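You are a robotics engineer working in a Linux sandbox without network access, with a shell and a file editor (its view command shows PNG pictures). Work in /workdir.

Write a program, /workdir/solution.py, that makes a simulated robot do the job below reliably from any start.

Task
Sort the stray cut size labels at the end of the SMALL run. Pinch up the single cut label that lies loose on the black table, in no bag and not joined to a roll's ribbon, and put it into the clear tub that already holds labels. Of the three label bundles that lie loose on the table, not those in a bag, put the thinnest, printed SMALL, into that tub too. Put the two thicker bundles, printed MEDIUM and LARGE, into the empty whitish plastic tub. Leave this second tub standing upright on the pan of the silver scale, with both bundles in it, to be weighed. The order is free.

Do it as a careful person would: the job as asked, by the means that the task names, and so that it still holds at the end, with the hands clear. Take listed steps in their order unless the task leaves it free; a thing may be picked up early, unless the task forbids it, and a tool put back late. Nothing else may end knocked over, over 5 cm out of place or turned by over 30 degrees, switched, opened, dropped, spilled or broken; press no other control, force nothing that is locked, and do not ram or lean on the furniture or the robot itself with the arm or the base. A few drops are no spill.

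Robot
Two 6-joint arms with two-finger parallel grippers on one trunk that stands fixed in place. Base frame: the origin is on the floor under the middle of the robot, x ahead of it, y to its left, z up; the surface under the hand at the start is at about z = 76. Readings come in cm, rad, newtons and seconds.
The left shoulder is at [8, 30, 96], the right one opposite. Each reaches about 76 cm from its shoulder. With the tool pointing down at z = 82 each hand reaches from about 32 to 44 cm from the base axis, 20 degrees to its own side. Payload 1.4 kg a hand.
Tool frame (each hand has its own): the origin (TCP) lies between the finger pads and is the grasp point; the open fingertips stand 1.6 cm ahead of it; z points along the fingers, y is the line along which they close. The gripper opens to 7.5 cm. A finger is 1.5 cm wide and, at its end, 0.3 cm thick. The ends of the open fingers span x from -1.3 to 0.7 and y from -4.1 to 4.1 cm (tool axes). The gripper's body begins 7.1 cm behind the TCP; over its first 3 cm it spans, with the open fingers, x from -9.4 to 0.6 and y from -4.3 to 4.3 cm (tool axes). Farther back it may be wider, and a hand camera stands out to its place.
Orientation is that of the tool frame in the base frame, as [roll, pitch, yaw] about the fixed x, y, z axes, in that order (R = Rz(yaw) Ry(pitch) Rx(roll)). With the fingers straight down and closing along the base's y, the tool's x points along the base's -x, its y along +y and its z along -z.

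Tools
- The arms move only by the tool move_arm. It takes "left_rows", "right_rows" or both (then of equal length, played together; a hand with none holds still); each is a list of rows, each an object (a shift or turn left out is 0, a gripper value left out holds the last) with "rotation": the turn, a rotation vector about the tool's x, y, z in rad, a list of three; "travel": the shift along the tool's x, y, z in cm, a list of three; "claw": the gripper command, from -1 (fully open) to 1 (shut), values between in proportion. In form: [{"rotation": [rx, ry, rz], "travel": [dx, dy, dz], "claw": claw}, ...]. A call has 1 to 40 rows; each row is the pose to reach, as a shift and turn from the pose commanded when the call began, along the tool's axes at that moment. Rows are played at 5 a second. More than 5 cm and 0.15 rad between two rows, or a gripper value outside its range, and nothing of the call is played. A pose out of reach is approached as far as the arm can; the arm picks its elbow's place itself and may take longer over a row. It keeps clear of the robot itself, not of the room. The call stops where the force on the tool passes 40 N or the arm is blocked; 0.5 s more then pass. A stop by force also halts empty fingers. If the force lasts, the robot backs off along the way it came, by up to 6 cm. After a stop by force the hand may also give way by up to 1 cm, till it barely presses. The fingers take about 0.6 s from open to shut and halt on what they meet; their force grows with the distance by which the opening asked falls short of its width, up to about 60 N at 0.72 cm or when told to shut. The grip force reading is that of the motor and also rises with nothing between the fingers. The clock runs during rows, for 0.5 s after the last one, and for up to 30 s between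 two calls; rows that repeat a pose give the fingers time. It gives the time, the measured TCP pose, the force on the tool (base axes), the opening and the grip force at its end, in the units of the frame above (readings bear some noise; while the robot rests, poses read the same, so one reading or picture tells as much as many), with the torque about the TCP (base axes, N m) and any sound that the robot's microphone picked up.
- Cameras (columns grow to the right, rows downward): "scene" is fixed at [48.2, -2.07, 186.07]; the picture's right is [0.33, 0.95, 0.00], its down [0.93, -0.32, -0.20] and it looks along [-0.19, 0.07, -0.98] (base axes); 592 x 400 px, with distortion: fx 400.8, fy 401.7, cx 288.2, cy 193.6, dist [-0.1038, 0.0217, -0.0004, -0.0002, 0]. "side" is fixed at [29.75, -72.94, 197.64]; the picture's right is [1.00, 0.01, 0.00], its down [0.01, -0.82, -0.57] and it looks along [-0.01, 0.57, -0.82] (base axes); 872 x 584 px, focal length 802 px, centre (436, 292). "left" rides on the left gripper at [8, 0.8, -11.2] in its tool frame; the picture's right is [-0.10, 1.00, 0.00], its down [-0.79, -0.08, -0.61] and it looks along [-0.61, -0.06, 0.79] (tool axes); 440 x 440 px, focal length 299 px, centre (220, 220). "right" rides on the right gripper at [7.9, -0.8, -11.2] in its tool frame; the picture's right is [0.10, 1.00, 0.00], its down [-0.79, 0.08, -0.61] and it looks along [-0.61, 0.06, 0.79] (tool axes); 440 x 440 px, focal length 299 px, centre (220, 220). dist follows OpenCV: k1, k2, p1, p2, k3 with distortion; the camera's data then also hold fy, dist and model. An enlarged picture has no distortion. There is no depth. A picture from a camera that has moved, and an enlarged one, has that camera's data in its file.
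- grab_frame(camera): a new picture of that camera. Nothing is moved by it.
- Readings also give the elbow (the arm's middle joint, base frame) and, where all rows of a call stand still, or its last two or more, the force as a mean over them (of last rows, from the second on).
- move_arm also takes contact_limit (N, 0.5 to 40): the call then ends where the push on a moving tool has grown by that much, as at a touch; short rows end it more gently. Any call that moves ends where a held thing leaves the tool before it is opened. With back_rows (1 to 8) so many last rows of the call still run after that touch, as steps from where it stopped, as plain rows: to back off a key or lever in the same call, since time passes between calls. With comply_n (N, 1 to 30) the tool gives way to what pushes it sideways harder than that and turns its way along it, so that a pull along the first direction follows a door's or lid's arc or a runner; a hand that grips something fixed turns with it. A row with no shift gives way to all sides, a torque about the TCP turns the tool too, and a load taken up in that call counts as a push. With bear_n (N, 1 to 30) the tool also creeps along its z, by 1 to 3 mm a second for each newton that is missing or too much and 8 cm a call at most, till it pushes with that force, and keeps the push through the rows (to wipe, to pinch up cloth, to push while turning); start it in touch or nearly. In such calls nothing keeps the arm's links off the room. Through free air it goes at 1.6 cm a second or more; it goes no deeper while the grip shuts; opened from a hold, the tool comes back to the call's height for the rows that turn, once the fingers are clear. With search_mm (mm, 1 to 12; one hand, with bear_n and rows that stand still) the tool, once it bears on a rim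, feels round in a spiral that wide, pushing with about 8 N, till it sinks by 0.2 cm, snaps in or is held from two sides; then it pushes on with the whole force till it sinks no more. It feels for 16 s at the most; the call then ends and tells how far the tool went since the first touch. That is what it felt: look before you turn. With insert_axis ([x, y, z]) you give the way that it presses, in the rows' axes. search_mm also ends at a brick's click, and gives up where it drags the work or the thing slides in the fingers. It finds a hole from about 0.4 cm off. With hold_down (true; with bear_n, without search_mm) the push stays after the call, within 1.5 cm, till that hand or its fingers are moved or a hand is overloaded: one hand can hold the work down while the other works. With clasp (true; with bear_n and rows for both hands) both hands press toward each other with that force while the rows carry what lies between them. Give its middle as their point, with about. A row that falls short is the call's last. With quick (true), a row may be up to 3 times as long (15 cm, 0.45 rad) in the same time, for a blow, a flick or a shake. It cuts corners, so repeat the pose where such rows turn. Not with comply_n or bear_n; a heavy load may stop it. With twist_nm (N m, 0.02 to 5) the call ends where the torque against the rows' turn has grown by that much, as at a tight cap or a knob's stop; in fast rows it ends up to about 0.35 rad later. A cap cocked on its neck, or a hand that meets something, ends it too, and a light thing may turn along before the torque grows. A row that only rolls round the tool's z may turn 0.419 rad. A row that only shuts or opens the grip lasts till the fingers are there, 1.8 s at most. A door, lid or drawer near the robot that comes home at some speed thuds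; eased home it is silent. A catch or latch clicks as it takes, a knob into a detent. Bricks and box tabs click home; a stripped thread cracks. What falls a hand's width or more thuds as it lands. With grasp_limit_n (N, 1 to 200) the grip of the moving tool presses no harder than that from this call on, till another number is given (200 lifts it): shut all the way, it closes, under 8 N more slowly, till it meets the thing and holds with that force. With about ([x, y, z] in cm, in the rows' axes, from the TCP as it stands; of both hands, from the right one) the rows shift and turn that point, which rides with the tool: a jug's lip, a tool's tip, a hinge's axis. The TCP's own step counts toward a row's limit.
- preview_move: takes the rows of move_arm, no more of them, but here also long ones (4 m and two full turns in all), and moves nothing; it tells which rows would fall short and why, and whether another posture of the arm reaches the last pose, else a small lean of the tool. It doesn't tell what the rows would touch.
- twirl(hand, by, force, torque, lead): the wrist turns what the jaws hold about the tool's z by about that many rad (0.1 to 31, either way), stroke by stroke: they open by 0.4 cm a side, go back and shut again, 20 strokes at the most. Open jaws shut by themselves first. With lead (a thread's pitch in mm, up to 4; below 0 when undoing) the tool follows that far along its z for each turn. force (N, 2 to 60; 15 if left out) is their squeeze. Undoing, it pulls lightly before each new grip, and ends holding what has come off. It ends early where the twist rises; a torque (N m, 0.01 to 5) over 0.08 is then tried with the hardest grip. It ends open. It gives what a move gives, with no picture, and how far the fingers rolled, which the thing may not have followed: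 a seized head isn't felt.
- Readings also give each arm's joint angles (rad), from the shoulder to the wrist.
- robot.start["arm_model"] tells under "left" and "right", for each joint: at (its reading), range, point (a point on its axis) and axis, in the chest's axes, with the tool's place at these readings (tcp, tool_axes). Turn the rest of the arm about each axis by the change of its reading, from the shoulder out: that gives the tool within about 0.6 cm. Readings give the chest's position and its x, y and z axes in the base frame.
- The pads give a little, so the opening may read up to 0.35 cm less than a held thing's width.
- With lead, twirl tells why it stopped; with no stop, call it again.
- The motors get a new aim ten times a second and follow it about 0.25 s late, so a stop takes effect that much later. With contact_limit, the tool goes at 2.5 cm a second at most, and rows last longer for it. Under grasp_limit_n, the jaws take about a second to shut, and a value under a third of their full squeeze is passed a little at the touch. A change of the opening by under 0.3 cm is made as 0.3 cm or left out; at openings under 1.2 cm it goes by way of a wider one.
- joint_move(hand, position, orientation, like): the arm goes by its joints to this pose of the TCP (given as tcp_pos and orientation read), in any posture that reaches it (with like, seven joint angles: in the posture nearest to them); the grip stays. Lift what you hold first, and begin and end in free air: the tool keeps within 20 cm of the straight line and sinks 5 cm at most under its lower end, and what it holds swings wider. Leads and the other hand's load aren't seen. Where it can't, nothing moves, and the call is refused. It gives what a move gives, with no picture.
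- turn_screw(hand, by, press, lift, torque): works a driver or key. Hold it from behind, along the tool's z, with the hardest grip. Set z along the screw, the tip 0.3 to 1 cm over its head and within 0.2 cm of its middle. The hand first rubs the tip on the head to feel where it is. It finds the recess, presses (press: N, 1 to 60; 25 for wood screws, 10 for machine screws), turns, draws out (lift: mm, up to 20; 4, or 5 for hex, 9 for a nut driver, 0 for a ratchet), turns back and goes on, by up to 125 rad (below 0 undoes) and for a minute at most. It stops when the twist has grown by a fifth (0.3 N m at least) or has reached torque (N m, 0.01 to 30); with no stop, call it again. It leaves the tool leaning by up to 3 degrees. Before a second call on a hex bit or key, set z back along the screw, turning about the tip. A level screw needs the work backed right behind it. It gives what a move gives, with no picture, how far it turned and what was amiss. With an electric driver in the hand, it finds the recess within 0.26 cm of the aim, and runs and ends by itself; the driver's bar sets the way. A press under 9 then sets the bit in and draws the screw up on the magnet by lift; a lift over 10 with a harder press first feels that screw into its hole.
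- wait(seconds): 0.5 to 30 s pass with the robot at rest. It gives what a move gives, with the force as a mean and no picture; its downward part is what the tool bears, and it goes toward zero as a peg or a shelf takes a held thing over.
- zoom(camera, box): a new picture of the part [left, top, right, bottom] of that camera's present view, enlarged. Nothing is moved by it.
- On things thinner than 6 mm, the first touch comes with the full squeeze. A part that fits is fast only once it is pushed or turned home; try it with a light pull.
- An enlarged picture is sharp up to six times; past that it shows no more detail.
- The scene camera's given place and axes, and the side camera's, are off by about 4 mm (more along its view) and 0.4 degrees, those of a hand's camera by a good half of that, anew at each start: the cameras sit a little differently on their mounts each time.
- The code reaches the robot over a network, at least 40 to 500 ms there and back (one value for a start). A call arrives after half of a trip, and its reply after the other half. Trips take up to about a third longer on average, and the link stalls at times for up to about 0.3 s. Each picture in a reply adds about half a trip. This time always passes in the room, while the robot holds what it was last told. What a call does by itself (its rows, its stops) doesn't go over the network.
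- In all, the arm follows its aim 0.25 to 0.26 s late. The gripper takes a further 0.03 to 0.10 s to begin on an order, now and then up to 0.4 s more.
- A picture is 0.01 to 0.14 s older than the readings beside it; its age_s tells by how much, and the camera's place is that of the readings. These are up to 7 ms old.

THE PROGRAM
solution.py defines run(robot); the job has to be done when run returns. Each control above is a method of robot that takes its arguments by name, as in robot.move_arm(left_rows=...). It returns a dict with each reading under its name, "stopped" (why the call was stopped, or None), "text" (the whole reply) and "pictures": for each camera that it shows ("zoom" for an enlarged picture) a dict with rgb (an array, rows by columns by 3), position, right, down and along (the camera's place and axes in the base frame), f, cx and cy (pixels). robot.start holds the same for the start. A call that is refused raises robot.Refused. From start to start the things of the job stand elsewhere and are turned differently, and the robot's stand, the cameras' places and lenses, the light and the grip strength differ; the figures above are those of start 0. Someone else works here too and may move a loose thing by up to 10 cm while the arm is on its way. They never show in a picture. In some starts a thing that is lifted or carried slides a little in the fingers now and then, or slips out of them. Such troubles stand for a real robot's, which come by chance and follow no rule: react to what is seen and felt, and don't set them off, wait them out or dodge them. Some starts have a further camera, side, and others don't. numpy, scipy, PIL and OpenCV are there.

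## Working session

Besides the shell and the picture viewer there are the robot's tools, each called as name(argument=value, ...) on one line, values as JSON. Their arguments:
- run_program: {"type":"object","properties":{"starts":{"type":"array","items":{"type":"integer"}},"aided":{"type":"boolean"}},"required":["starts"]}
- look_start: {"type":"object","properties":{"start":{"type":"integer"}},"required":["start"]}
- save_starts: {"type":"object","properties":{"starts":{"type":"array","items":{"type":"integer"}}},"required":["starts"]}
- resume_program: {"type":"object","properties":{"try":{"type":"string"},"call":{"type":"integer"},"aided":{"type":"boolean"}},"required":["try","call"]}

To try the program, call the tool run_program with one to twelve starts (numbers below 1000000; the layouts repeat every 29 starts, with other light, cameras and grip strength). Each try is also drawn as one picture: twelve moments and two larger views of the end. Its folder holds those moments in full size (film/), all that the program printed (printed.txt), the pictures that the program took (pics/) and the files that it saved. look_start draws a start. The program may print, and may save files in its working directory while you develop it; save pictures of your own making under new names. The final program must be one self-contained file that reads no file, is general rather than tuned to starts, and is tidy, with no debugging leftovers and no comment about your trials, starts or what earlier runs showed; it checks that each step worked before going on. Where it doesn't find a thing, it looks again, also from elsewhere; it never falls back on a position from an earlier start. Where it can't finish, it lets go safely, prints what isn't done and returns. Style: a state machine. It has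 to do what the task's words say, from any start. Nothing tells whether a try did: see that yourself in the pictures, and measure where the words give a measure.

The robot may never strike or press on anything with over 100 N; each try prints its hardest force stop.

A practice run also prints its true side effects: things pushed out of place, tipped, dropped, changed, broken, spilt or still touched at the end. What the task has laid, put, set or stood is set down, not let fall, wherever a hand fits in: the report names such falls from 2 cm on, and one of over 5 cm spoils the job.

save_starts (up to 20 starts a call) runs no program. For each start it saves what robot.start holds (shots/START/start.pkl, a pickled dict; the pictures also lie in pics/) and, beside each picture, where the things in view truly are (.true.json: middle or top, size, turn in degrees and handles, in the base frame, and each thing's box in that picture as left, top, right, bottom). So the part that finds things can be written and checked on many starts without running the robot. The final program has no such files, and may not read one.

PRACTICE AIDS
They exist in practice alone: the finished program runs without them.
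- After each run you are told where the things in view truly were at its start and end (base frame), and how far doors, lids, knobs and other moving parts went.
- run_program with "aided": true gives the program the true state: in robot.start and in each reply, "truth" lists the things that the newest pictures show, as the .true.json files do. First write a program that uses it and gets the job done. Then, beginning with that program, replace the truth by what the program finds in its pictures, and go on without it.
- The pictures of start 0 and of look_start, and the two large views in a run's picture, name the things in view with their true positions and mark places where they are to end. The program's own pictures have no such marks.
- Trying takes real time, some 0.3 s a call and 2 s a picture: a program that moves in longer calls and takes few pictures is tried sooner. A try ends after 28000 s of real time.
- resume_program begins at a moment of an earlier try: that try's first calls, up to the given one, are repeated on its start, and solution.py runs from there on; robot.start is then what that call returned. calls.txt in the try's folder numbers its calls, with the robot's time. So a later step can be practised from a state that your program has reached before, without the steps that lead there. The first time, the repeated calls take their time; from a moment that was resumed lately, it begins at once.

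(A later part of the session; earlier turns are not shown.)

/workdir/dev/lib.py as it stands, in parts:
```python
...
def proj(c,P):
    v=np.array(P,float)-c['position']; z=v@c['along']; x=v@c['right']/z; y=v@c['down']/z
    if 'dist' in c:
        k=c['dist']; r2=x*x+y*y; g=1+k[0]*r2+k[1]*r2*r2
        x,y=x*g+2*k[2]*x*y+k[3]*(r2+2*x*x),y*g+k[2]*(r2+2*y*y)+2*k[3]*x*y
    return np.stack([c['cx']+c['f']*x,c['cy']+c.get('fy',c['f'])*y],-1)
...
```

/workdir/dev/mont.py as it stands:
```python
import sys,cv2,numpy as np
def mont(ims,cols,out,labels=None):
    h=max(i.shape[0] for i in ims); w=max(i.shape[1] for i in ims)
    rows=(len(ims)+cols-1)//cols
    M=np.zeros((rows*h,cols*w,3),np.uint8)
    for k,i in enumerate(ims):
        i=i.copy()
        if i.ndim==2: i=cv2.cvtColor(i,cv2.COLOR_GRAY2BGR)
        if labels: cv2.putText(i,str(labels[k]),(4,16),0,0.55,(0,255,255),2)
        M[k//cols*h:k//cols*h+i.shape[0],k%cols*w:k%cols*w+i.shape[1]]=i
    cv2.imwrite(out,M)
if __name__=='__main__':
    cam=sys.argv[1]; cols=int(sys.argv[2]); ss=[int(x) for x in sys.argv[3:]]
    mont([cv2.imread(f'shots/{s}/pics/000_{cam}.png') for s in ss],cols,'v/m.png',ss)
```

run_program(starts=[0,2,19,23], aided=true)

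```text
start 0: the program ran to its end; ended at 53 s after 46 calls; force stops 0; side effects: none; picture: runs/005_start0/film.png
truly, at the start (base frame, cm): single cut label middle [27.5, -25.0, 76.0], its own corners [[26.4, -21.9, 76.0], [24.2, -24.6, 76.0], [28.6, -28.1, 76.1], [30.8, -25.3, 76.0]], 100% lying open; label tub middle [47.3, -24.2, 81.9], turned -90.0 degrees; bundle of 100 SMALL labels middle [28.1, 8.4, 76.8], turned 79.0 degrees; bundle of 150 MEDIUM labels middle [26.4, 24.4, 77.2], turned 43.0 degrees; spare tub middle [40.1, 14.6, 81.9], turned 90.0 degrees; bundle of 200 LARGE labels middle [36.2, 30.1, 77.6], turned -140.0 degrees; kitchen scale pan top [59.0, 21.8, 77.8], turned 0.0 degrees; fourth label of the ribbon middle [38.1, -30.7, 80.9], its own corners [[36.0, -28.7, 80.1], [35.5, -32.2, 80.1], [40.3, -32.8, 80.3], [40.8, -29.3, 80.3]], 99% lying open; label roll middle [38.1, -30.7, 78.7], turned -97.0 degrees; end label of the ribbon middle [30.0, -29.7, 76.0], its own corners [[33.0, -28.4, 76.0], [32.6, -31.8, 76.0], [27.0, -31.1, 76.0], [27.4, -27.7, 76.0]], 100% lying open; second label of the ribbon middle [35.6, -30.4, 76.0], its own corners [[38.6, -29.1, 76.0], [38.2, -32.5, 76.0], [32.6, -31.8, 76.0], [33.1, -28.4, 76.0]], 100% lying open; care label middle [33.1, -39.8, 76.7], its own corners [[30.1, -38.4, 76.6], [30.4, -41.8, 76.6], [36.0, -41.2, 76.4], [35.6, -37.7, 76.3]], 100% lying open; care label middle [36.2, -38.0, 76.2], its own corners [[39.5, -38.6, 76.0], [38.3, -35.4, 76.1], [33.0, -37.2, 76.1], [34.2, -40.5, 76.2]], 100% lying open; size label middle [33.0, -39.9, 76.3], its own corners [[29.8, -39.2, 76.7], [30.9, -42.5, 76.5], [36.3, -40.6, 76.3], [35.1, -37.3, 76.2]], 100% lying open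; brand label middle [34.3, -39.7, 76.1], its own corners [[33.5, -42.9, 76.1], [36.8, -41.9, 76.0], [35.2, -36.5, 76.1], [31.9, -37.5, 76.1]], 100% lying open; size label middle [36.1, -39.8, 76.5], its own corners [[33.0, -38.4, 77.1], [33.4, -41.9, 76.8], [39.1, -41.2, 76.5], [38.7, -37.7, 76.6]], 100% lying open
truly, at the end (base frame, cm): single cut label middle [27.5, -25.0, 76.0], its own corners [[26.4, -21.9, 76.0], [24.2, -24.6, 76.0], [28.6, -28.1, 76.1], [30.8, -25.3, 76.0]], 100% lying open; label tub middle [47.3, -24.2, 81.9], turned -90.0 degrees; bundle of 100 SMALL labels middle [28.1, 8.4, 76.8], turned 79.0 degrees; bundle of 150 MEDIUM labels middle [26.4, 24.4, 77.2], turned 43.0 degrees; spare tub middle [40.1, 14.6, 81.9], turned 90.0 degrees; bundle of 200 LARGE labels middle [36.2, 30.1, 77.6], turned -140.0 degrees; kitchen scale pan top [59.0, 21.8, 77.8], turned 0.0 degrees; fourth label of the ribbon middle [38.1, -30.7, 80.9], its own corners [[36.0, -28.7, 80.1], [35.5, -32.2, 80.1], [40.3, -32.8, 80.3], [40.8, -29.3, 80.3]], 99% lying open; label roll middle [38.1, -30.7, 78.7], turned -97.0 degrees; care label middle [41.4, 3.2, 76.9], its own corners [[42.7, 0.3, 78.0], [44.7, 2.9, 76.8], [40.2, 6.1, 76.1], [38.2, 3.4, 77.0]], 100% lying open; care label middle [42.2, 1.7, 78.0], its own corners [[45.2, 2.8, 78.5], [42.5, 4.9, 77.8], [39.1, 0.5, 77.5], [41.8, -1.6, 78.3]], 100% lying open; size label middle [41.8, 1.1, 78.2], its own corners [[38.9, 2.5, 77.3], [39.2, -0.9, 77.7], [44.7, -0.3, 79.0], [44.3, 3.2, 78.7]], 100% lying open; care label middle [39.6, 1.3, 77.4], its own corners [[42.6, 2.4, 78.2], [40.1, 4.6, 77.2], [36.5, 0.3, 76.6], [39.1, -2.0, 77.5]], 100% lying open; care label middle [40.5, 0.4, 78.1], its own corners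 [[37.6, -1.0, 77.5], [40.5, -2.9, 78.4], [43.5, 1.8, 78.6], [40.6, 3.7, 77.8]], 100% lying open; care label middle [39.9, -0.5, 77.9], its own corners [[39.2, 2.7, 77.4], [36.8, 0.2, 76.7], [40.5, -3.7, 78.4], [42.9, -1.2, 79.0]], 100% lying open; brand label middle [45.5, 0.3, 77.6], its own corners [[46.8, -2.8, 77.6], [48.7, 0.1, 77.1], [44.1, 3.3, 77.7], [42.2, 0.4, 78.1]], 100% lying open

start 2: the program ran to its end; ended at 45 s after 46 calls; force stops 0; side effects: none; picture: runs/005_start2/film.png
truly, at the start (base frame, cm): single cut label middle [32.5, -25.0, 76.0], its own corners [[31.4, -21.9, 76.0], [29.2, -24.6, 76.0], [33.6, -28.1, 76.1], [35.8, -25.3, 76.0]], 100% lying open; label tub middle [52.3, -24.2, 81.9], turned -90.0 degrees; bundle of 100 SMALL labels middle [34.0, 6.0, 76.8], turned -90.0 degrees; bundle of 150 MEDIUM labels middle [35.1, 14.6, 77.2], turned 180.0 degrees; spare tub middle [47.0, 17.0, 81.9], turned -90.0 degrees; bundle of 200 LARGE labels middle [36.6, 33.5, 77.6], turned 145.0 degrees; kitchen scale pan top [64.0, 21.8, 77.8], turned 0.0 degrees; fourth label of the ribbon middle [43.1, -30.7, 80.9], its own corners [[41.0, -28.7, 80.1], [40.5, -32.2, 80.1], [45.3, -32.8, 80.3], [45.8, -29.3, 80.3]], 99% lying open; label roll middle [43.1, -30.7, 78.7], turned -97.0 degrees; third label of the ribbon middle [45.2, -31.0, 77.8], its own corners [[45.8, -29.3, 80.3], [45.4, -32.8, 80.3], [43.2, -32.5, 76.0], [43.7, -29.1, 76.0]], 54% lying open; second label of the ribbon middle [40.6, -30.4, 76.0], its own corners [[43.6, -29.1, 76.0], [43.2, -32.5, 76.0], [37.6, -31.8, 76.0], [38.1, -28.4, 76.0]], 100% lying open; end label of the ribbon middle [35.0, -29.7, 76.0], its own corners [[38.0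, -28.4, 76.0], [37.6, -31.8, 76.0], [32.0, -31.1, 76.0], [32.4, -27.7, 76.0]], 100% lying open; care label middle [41.2, -38.0, 76.2], its own corners [[44.5, -38.6, 76.0], [43.3, -35.4, 76.1], [38.0, -37.2, 76.1], [39.2, -40.5, 76.2]], 100% lying open; brand label middle [45.1, -36.6, 76.1], its own corners [[48.3, -37.3, 76.1], [47.2, -34.0, 76.1], [41.8, -35.8, 76.2], [43.0, -39.1, 76.2]], 100% lying open; care label middle [38.1, -39.8, 76.7], its own corners [[35.1, -38.4, 76.6], [35.4, -41.8, 76.6], [41.0, -41.2, 76.4], [40.6, -37.7, 76.3]], 100% lying open; brand label middle [44.2, -38.8, 76.7], its own corners [[43.4, -35.5, 76.3], [41.0, -38.0, 76.4], [44.9, -42.0, 76.8], [47.4, -39.5, 77.0]], 100% lying open
truly, at the end (base frame, cm): single cut label middle [32.5, -25.0, 76.0], its own corners [[31.4, -21.9, 76.0], [29.2, -24.6, 76.0], [33.6, -28.1, 76.1], [35.8, -25.3, 76.0]], 100% lying open; label tub middle [52.3, -24.2, 81.9], turned -90.0 degrees; bundle of 100 SMALL labels middle [34.0, 6.0, 76.8], turned -90.0 degrees; bundle of 150 MEDIUM labels middle [35.1, 14.6, 77.2], turned 180.0 degrees; spare tub middle [47.0, 17.0, 81.9], turned -90.0 degrees; bundle of 200 LARGE labels middle [36.6, 33.5, 77.6], turned 145.0 degrees; kitchen scale pan top [64.0, 21.8, 77.8], turned 0.0 degrees; fourth label of the ribbon middle [43.1, -30.7, 80.9], its own corners [[41.0, -28.7, 80.1], [40.5, -32.2, 80.1], [45.3, -32.8, 80.3], [45.8, -29.3, 80.3]], 99% lying open; label roll middle [43.1, -30.7, 78.7], turned -97.0 degrees; care label middle [46.4, 3.2, 76.9], its own corners [[47.7, 0.3, 78.0], [49.7, 2.9, 76.8], [45.2, 6.1, 76.1], [43.2, 3.4, 77.0]], 100% lying open; care label middle [47.2, 1.7, 78.0], its own corners [[50.2, 2.8, 78.5], [47.5,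 4.9, 77.8], [44.1, 0.5, 77.5], [46.8, -1.6, 78.3]], 100% lying open; size label middle [46.8, 1.1, 78.2], its own corners [[43.9, 2.5, 77.3], [44.2, -0.9, 77.7], [49.7, -0.3, 79.0], [49.3, 3.2, 78.7]], 100% lying open; end label of the ribbon middle [35.0, -29.7, 76.0], its own corners [[38.0, -28.4, 76.0], [37.6, -31.8, 76.0], [32.0, -31.1, 76.0], [32.4, -27.7, 76.0]], 100% lying open; care label middle [44.6, 1.3, 77.4], its own corners [[47.6, 2.4, 78.2], [45.1, 4.6, 77.2], [41.5, 0.3, 76.6], [44.1, -2.0, 77.5]], 100% lying open; third label of the ribbon middle [45.2, -31.0, 77.8], its own corners [[45.8, -29.3, 80.3], [45.4, -32.8, 80.3], [43.2, -32.5, 76.0], [43.7, -29.1, 76.0]], 54% lying open; care label middle [45.5, 0.4, 78.1], its own corners [[42.6, -1.0, 77.5], [45.5, -2.9, 78.4], [48.5, 1.8, 78.6], [45.6, 3.7, 77.8]], 100% lying open

start 19: the program ran to its end; ended at 40 s after 46 calls; force stops 0; side effects: none; picture: runs/005_start19/film.png
truly, at the start (base frame, cm): single cut label middle [32.5, -25.0, 76.0], its own corners [[31.4, -21.9, 76.0], [29.2, -24.6, 76.0], [33.6, -28.1, 76.1], [35.8, -25.3, 76.0]], 100% lying open; label tub middle [52.3, -24.2, 81.9], turned -90.0 degrees; bundle of 100 SMALL labels middle [32.5, 9.2, 76.8], turned 154.0 degrees; bundle of 150 MEDIUM labels middle [34.2, 17.1, 77.2], turned -91.0 degrees; spare tub middle [47.0, 17.0, 81.9], turned -90.0 degrees; bundle of 200 LARGE labels middle [46.4, 28.8, 77.6], turned -130.0 degrees; kitchen scale pan top [64.0, 21.8, 77.8], turned 0.0 degrees; fourth label of the ribbon middle [43.1, -30.7, 80.9], its own corners [[41.0, -28.7, 80.1], [40.5, -32.2, 80.1], [45.3, -32.8, 80.3], [45.8, -29.3, 80.3]], 99% lying open; label roll middle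 [43.1, -30.7, 78.7], turned -97.0 degrees; third label of the ribbon middle [45.2, -31.0, 77.8], its own corners [[45.8, -29.3, 80.3], [45.4, -32.8, 80.3], [43.2, -32.5, 76.0], [43.7, -29.1, 76.0]], 54% lying open; second label of the ribbon middle [40.6, -30.4, 76.0], its own corners [[43.6, -29.1, 76.0], [43.2, -32.5, 76.0], [37.6, -31.8, 76.0], [38.1, -28.4, 76.0]], 100% lying open; end label of the ribbon middle [35.0, -29.7, 76.0], its own corners [[38.0, -28.4, 76.0], [37.6, -31.8, 76.0], [32.0, -31.1, 76.0], [32.4, -27.7, 76.0]], 100% lying open; care label middle [41.2, -38.0, 76.2], its own corners [[44.5, -38.6, 76.0], [43.3, -35.4, 76.1], [38.0, -37.2, 76.1], [39.2, -40.5, 76.2]], 100% lying open; brand label middle [45.1, -36.6, 76.1], its own corners [[48.3, -37.3, 76.1], [47.2, -34.0, 76.1], [41.8, -35.8, 76.2], [43.0, -39.1, 76.2]], 100% lying open; care label middle [38.1, -39.8, 76.7], its own corners [[35.1, -38.4, 76.6], [35.4, -41.8, 76.6], [41.0, -41.2, 76.4], [40.6, -37.7, 76.3]], 100% lying open; brand label middle [44.2, -38.8, 76.7], its own corners [[43.4, -35.5, 76.3], [41.0, -38.0, 76.4], [44.9, -42.0, 76.8], [47.4, -39.5, 77.0]], 100% lying open
truly, at the end (base frame, cm): single cut label middle [32.5, -25.0, 76.0], its own corners [[31.4, -21.9, 76.0], [29.2, -24.6, 76.0], [33.6, -28.1, 76.1], [35.8, -25.3, 76.0]], 100% lying open; label tub middle [52.3, -24.2, 81.9], turned -90.0 degrees; bundle of 100 SMALL labels middle [32.5, 9.2, 76.8], turned 154.0 degrees; bundle of 150 MEDIUM labels middle [34.2, 17.1, 77.2], turned -91.0 degrees; spare tub middle [47.0, 17.0, 81.9], turned -90.0 degrees; bundle of 200 LARGE labels middle [46.4, 28.8, 77.6], turned -130.0 degrees; kitchen scale pan top [64.0, 21.8, 77.8], turned 0.0 degrees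; fourth label of the ribbon middle [43.1, -30.7, 80.9], its own corners [[41.0, -28.7, 80.1], [40.5, -32.2, 80.1], [45.3, -32.8, 80.3], [45.8, -29.3, 80.3]], 99% lying open; label roll middle [43.1, -30.7, 78.7], turned -97.0 degrees; care label middle [46.4, 3.2, 76.9], its own corners [[47.7, 0.3, 78.0], [49.7, 2.9, 76.8], [45.2, 6.1, 76.1], [43.2, 3.4, 77.0]], 100% lying open; care label middle [47.2, 1.7, 78.0], its own corners [[50.2, 2.8, 78.5], [47.5, 4.9, 77.8], [44.1, 0.5, 77.5], [46.8, -1.6, 78.3]], 100% lying open; size label middle [46.8, 1.1, 78.2], its own corners [[43.9, 2.5, 77.3], [44.2, -0.9, 77.7], [49.7, -0.3, 79.0], [49.3, 3.2, 78.7]], 100% lying open; end label of the ribbon middle [35.0, -29.7, 76.0], its own corners [[38.0, -28.4, 76.0], [37.6, -31.8, 76.0], [32.0, -31.1, 76.0], [32.4, -27.7, 76.0]], 100% lying open; care label middle [44.6, 1.3, 77.4], its own corners [[47.6, 2.4, 78.2], [45.1, 4.6, 77.2], [41.5, 0.3, 76.6], [44.1, -2.0, 77.5]], 100% lying open; third label of the ribbon middle [45.2, -31.0, 77.8], its own corners [[45.8, -29.3, 80.3], [45.4, -32.8, 80.3], [43.2, -32.5, 76.0], [43.7, -29.1, 76.0]], 54% lying open; care label middle [45.5, 0.4, 78.1], its own corners [[42.6, -1.0, 77.5], [45.5, -2.9, 78.4], [48.5, 1.8, 78.6], [45.6, 3.7, 77.8]], 100% lying open

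start 23: the program ran to its end; ended at 52 s after 46 calls; force stops 0; side effects: none; picture: runs/005_start23/film.png
truly, at the start (base frame, cm): single cut label middle [32.5, -20.0, 76.0], its own corners [[31.4, -16.9, 76.0], [29.2, -19.6, 76.0], [33.6, -23.1, 76.1], [35.8, -20.3, 76.0]], 100% lying open; label tub middle [52.3, -19.2, 81.9], turned -90.0 degrees; bundle of 100 SMALL labels middle [33.7, 12.1, 76.8], turned -133.0 degrees; bundle of 150 MEDIUM labels middle [33.5, 20.2, 77.2], turned 161.0 degrees; spare tub middle [47.0, 22.0, 81.9], turned -90.0 degrees; bundle of 200 LARGE labels middle [31.9, 32.9, 77.6], turned 50.0 degrees; kitchen scale pan top [64.0, 26.8, 77.8], turned 0.0 degrees; fourth label of the ribbon middle [43.1, -25.7, 80.9], its own corners [[41.0, -23.7, 80.1], [40.5, -27.2, 80.1], [45.3, -27.8, 80.3], [45.8, -24.3, 80.3]], 99% lying open; label roll middle [43.1, -25.7, 78.7], turned -97.0 degrees; care label middle [38.1, -34.8, 76.7], its own corners [[35.1, -33.4, 76.6], [35.4, -36.8, 76.6], [41.0, -36.2, 76.4], [40.6, -32.7, 76.3]], 100% lying open; care label middle [41.2, -33.0, 76.2], its own corners [[44.5, -33.6, 76.0], [43.3, -30.4, 76.1], [38.0, -32.2, 76.1], [39.2, -35.5, 76.2]], 100% lying open; third label of the ribbon middle [45.2, -26.0, 77.8], its own corners [[45.8, -24.3, 80.3], [45.4, -27.8, 80.3], [43.2, -27.5, 76.0], [43.7, -24.1, 76.0]], 54% lying open; size label middle [41.1, -34.8, 76.5], its own corners [[38.0, -33.4, 77.1], [38.4, -36.9, 76.8], [44.1, -36.2, 76.5], [43.7, -32.7, 76.6]], 100% lying open; brand label middle [44.5, -34.2, 76.9], its own corners [[42.5, -36.9, 76.8], [45.9, -37.1, 77.0], [46.3, -31.5, 76.5], [42.8, -31.3, 76.3]], 100% lying open; brand label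 middle [44.2, -33.8, 76.7], its own corners [[43.4, -30.5, 76.3], [41.0, -33.0, 76.4], [44.9, -37.0, 76.8], [47.4, -34.5, 77.0]], 100% lying open; brand label middle [39.3, -34.7, 76.1], its own corners [[38.5, -37.9, 76.1], [41.8, -36.9, 76.0], [40.2, -31.5, 76.1], [36.9, -32.5, 76.1]], 100% lying open
truly, at the end (base frame, cm): single cut label middle [32.5, -20.0, 76.0], its own corners [[31.4, -16.9, 76.0], [29.2, -19.6, 76.0], [33.6, -23.1, 76.1], [35.8, -20.3, 76.0]], 100% lying open; label tub middle [52.3, -19.2, 81.9], turned -90.0 degrees; bundle of 100 SMALL labels middle [33.7, 12.1, 76.8], turned -133.0 degrees; bundle of 150 MEDIUM labels middle [33.5, 20.2, 77.2], turned 161.0 degrees; spare tub middle [47.4, 29.8, 81.9], turned -89.0 degrees; bundle of 200 LARGE labels middle [31.9, 32.9, 77.6], turned 50.0 degrees; kitchen scale pan top [64.0, 26.8, 77.8], turned 0.0 degrees; fourth label of the ribbon middle [43.1, -25.7, 80.9], its own corners [[41.0, -23.7, 80.1], [40.5, -27.2, 80.1], [45.3, -27.8, 80.3], [45.8, -24.3, 80.3]], 99% lying open; label roll middle [43.1, -25.7, 78.7], turned -97.0 degrees; care label middle [46.4, 8.2, 76.9], its own corners [[47.7, 5.3, 78.0], [49.7, 7.9, 76.8], [45.2, 11.1, 76.1], [43.2, 8.4, 77.0]], 100% lying open; care label middle [47.2, 6.7, 78.0], its own corners [[50.2, 7.8, 78.5], [47.5, 9.9, 77.8], [44.1, 5.5, 77.5], [46.8, 3.4, 78.3]], 100% lying open; care label middle [38.1, -34.8, 76.7], its own corners [[35.1, -33.4, 76.6], [35.4, -36.8, 76.6], [41.0, -36.2, 76.4], [40.6, -32.7, 76.3]], 100% lying open; size label middle [46.8, 6.1, 78.2], its own corners [[43.9, 7.5, 77.3], [44.2, 4.1, 77.7], [49.7, 4.7, 79.0], [49.3, 8.2, 78.7]], 100% lying open; size label middle [38.0, -34.9, 76.3], its own corners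 [[34.8, -34.2, 76.7], [35.9, -37.5, 76.5], [41.3, -35.6, 76.3], [40.1, -32.3, 76.2]], 100% lying open; care label middle [44.6, 6.3, 77.4], its own corners [[47.6, 7.4, 78.2], [45.1, 9.6, 77.2], [41.5, 5.3, 76.6], [44.1, 3.0, 77.5]], 100% lying open; care label middle [45.5, 5.4, 78.1], its own corners [[42.6, 4.0, 77.5], [45.5, 2.1, 78.4], [48.5, 6.8, 78.6], [45.6, 8.7, 77.8]], 100% lying open
```

```bash
cd /workdir; cat runs/005_*/printed.txt; python3 - <<'E'
import sys; sys.path.insert(0,'dev')
from lib import *
from mont import *
S,T,out=pickle.load(open('runs/005_start23/out.pkl','rb'))
mont([c['rgb'][...,::-1] for n,c,r in out if r is None][:6],3,'v/m1.png')
mont([cv2.resize(c['rgb'][...,::-1],(320,320),interpolation=cv2.INTER_AREA) for n,c,r in out if r is not None],6,'v/m2.png',[n for n,c,r in out if r is not None])
E
```

```text
(no output)
```

View /workdir/v/m1.png

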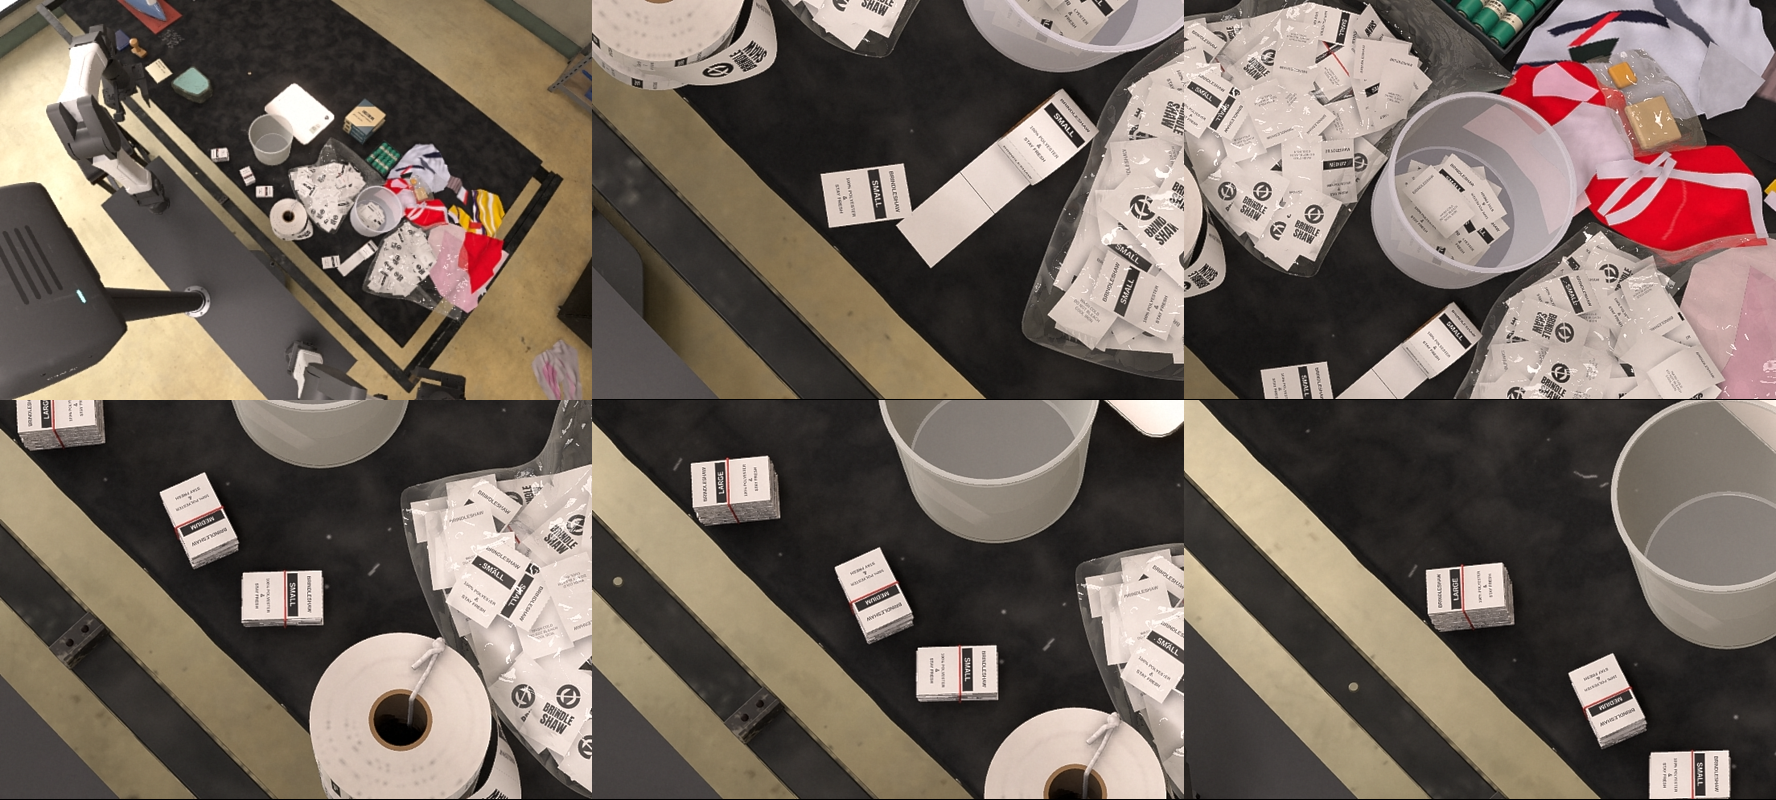

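View /workdir/v/m2.png

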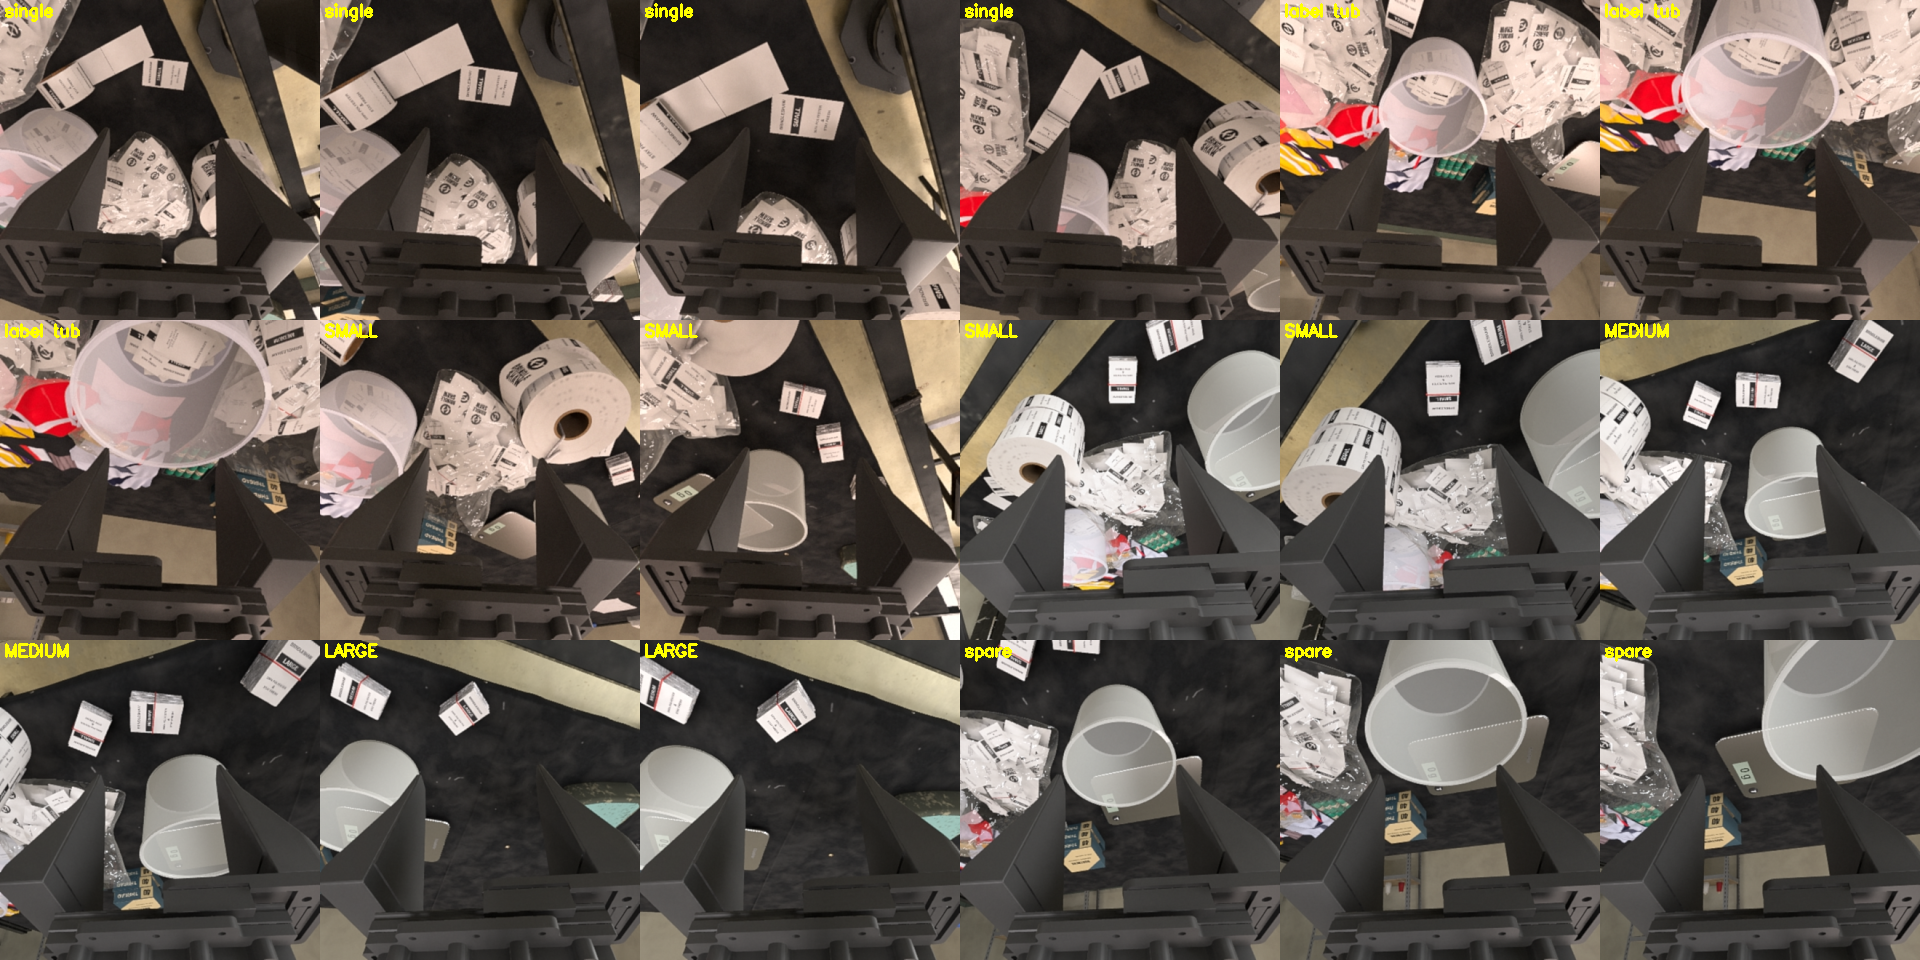

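```bash
cd /workdir; cat > dev/vis0.py <<'E'
from lib import *
from scipy import ndimage as ndi
from scipy.optimize import least_squares
def gray(c): return c['rgb'].astype(np.float32).mean(2)
def samp(g,uv): return ndi.map_coordinates(g,[uv[...,1],uv[...,0]],order=1,mode='nearest')
def patch(c,ctr,yaw,z,L=8,W=6,res=0.05):
    a,b=np.meshgrid(np.arange(-L/2,L/2,res)+res/2,np.arange(-W/2,W/2,res)+res/2)
    P=np.stack([ctr[0]+a*np.cos(yaw)+b*np.sin(yaw),ctr[1]+a*np.sin(yaw)-b*np.cos(yaw),z+0*a],-1)
    uv=(proj(c,P)-0.5).astype(np.float32)
    return cv2.remap(c['rgb'],uv[...,0],uv[...,1],cv2.INTER_CUBIC)
E
python3 - <<'E'
import sys; sys.path.insert(0,'dev')
from vis0 import *
from mont import *
ims=[]
for s in (0,2,19,23):
    S,T,out=pickle.load(open(f'runs/005_start{s}/out.pkl','rb'))
    for n,c,r in out:
        if n in('zsingle','zSMALL','zMEDIUM','zLARGE'):
            t=T[n[1:]]
            yaw=np.radians(-38.6 if n=='zsingle' else t['yaw']+90)
            z=76.03 if n=='zsingle' else t['foot_top_z'][1]
            ims.append(patch(c,t['centre'],yaw,z,9,7,0.025)[...,::-1])
mont(ims,4,'v/m.png')
E
```

```text
(no output)
```

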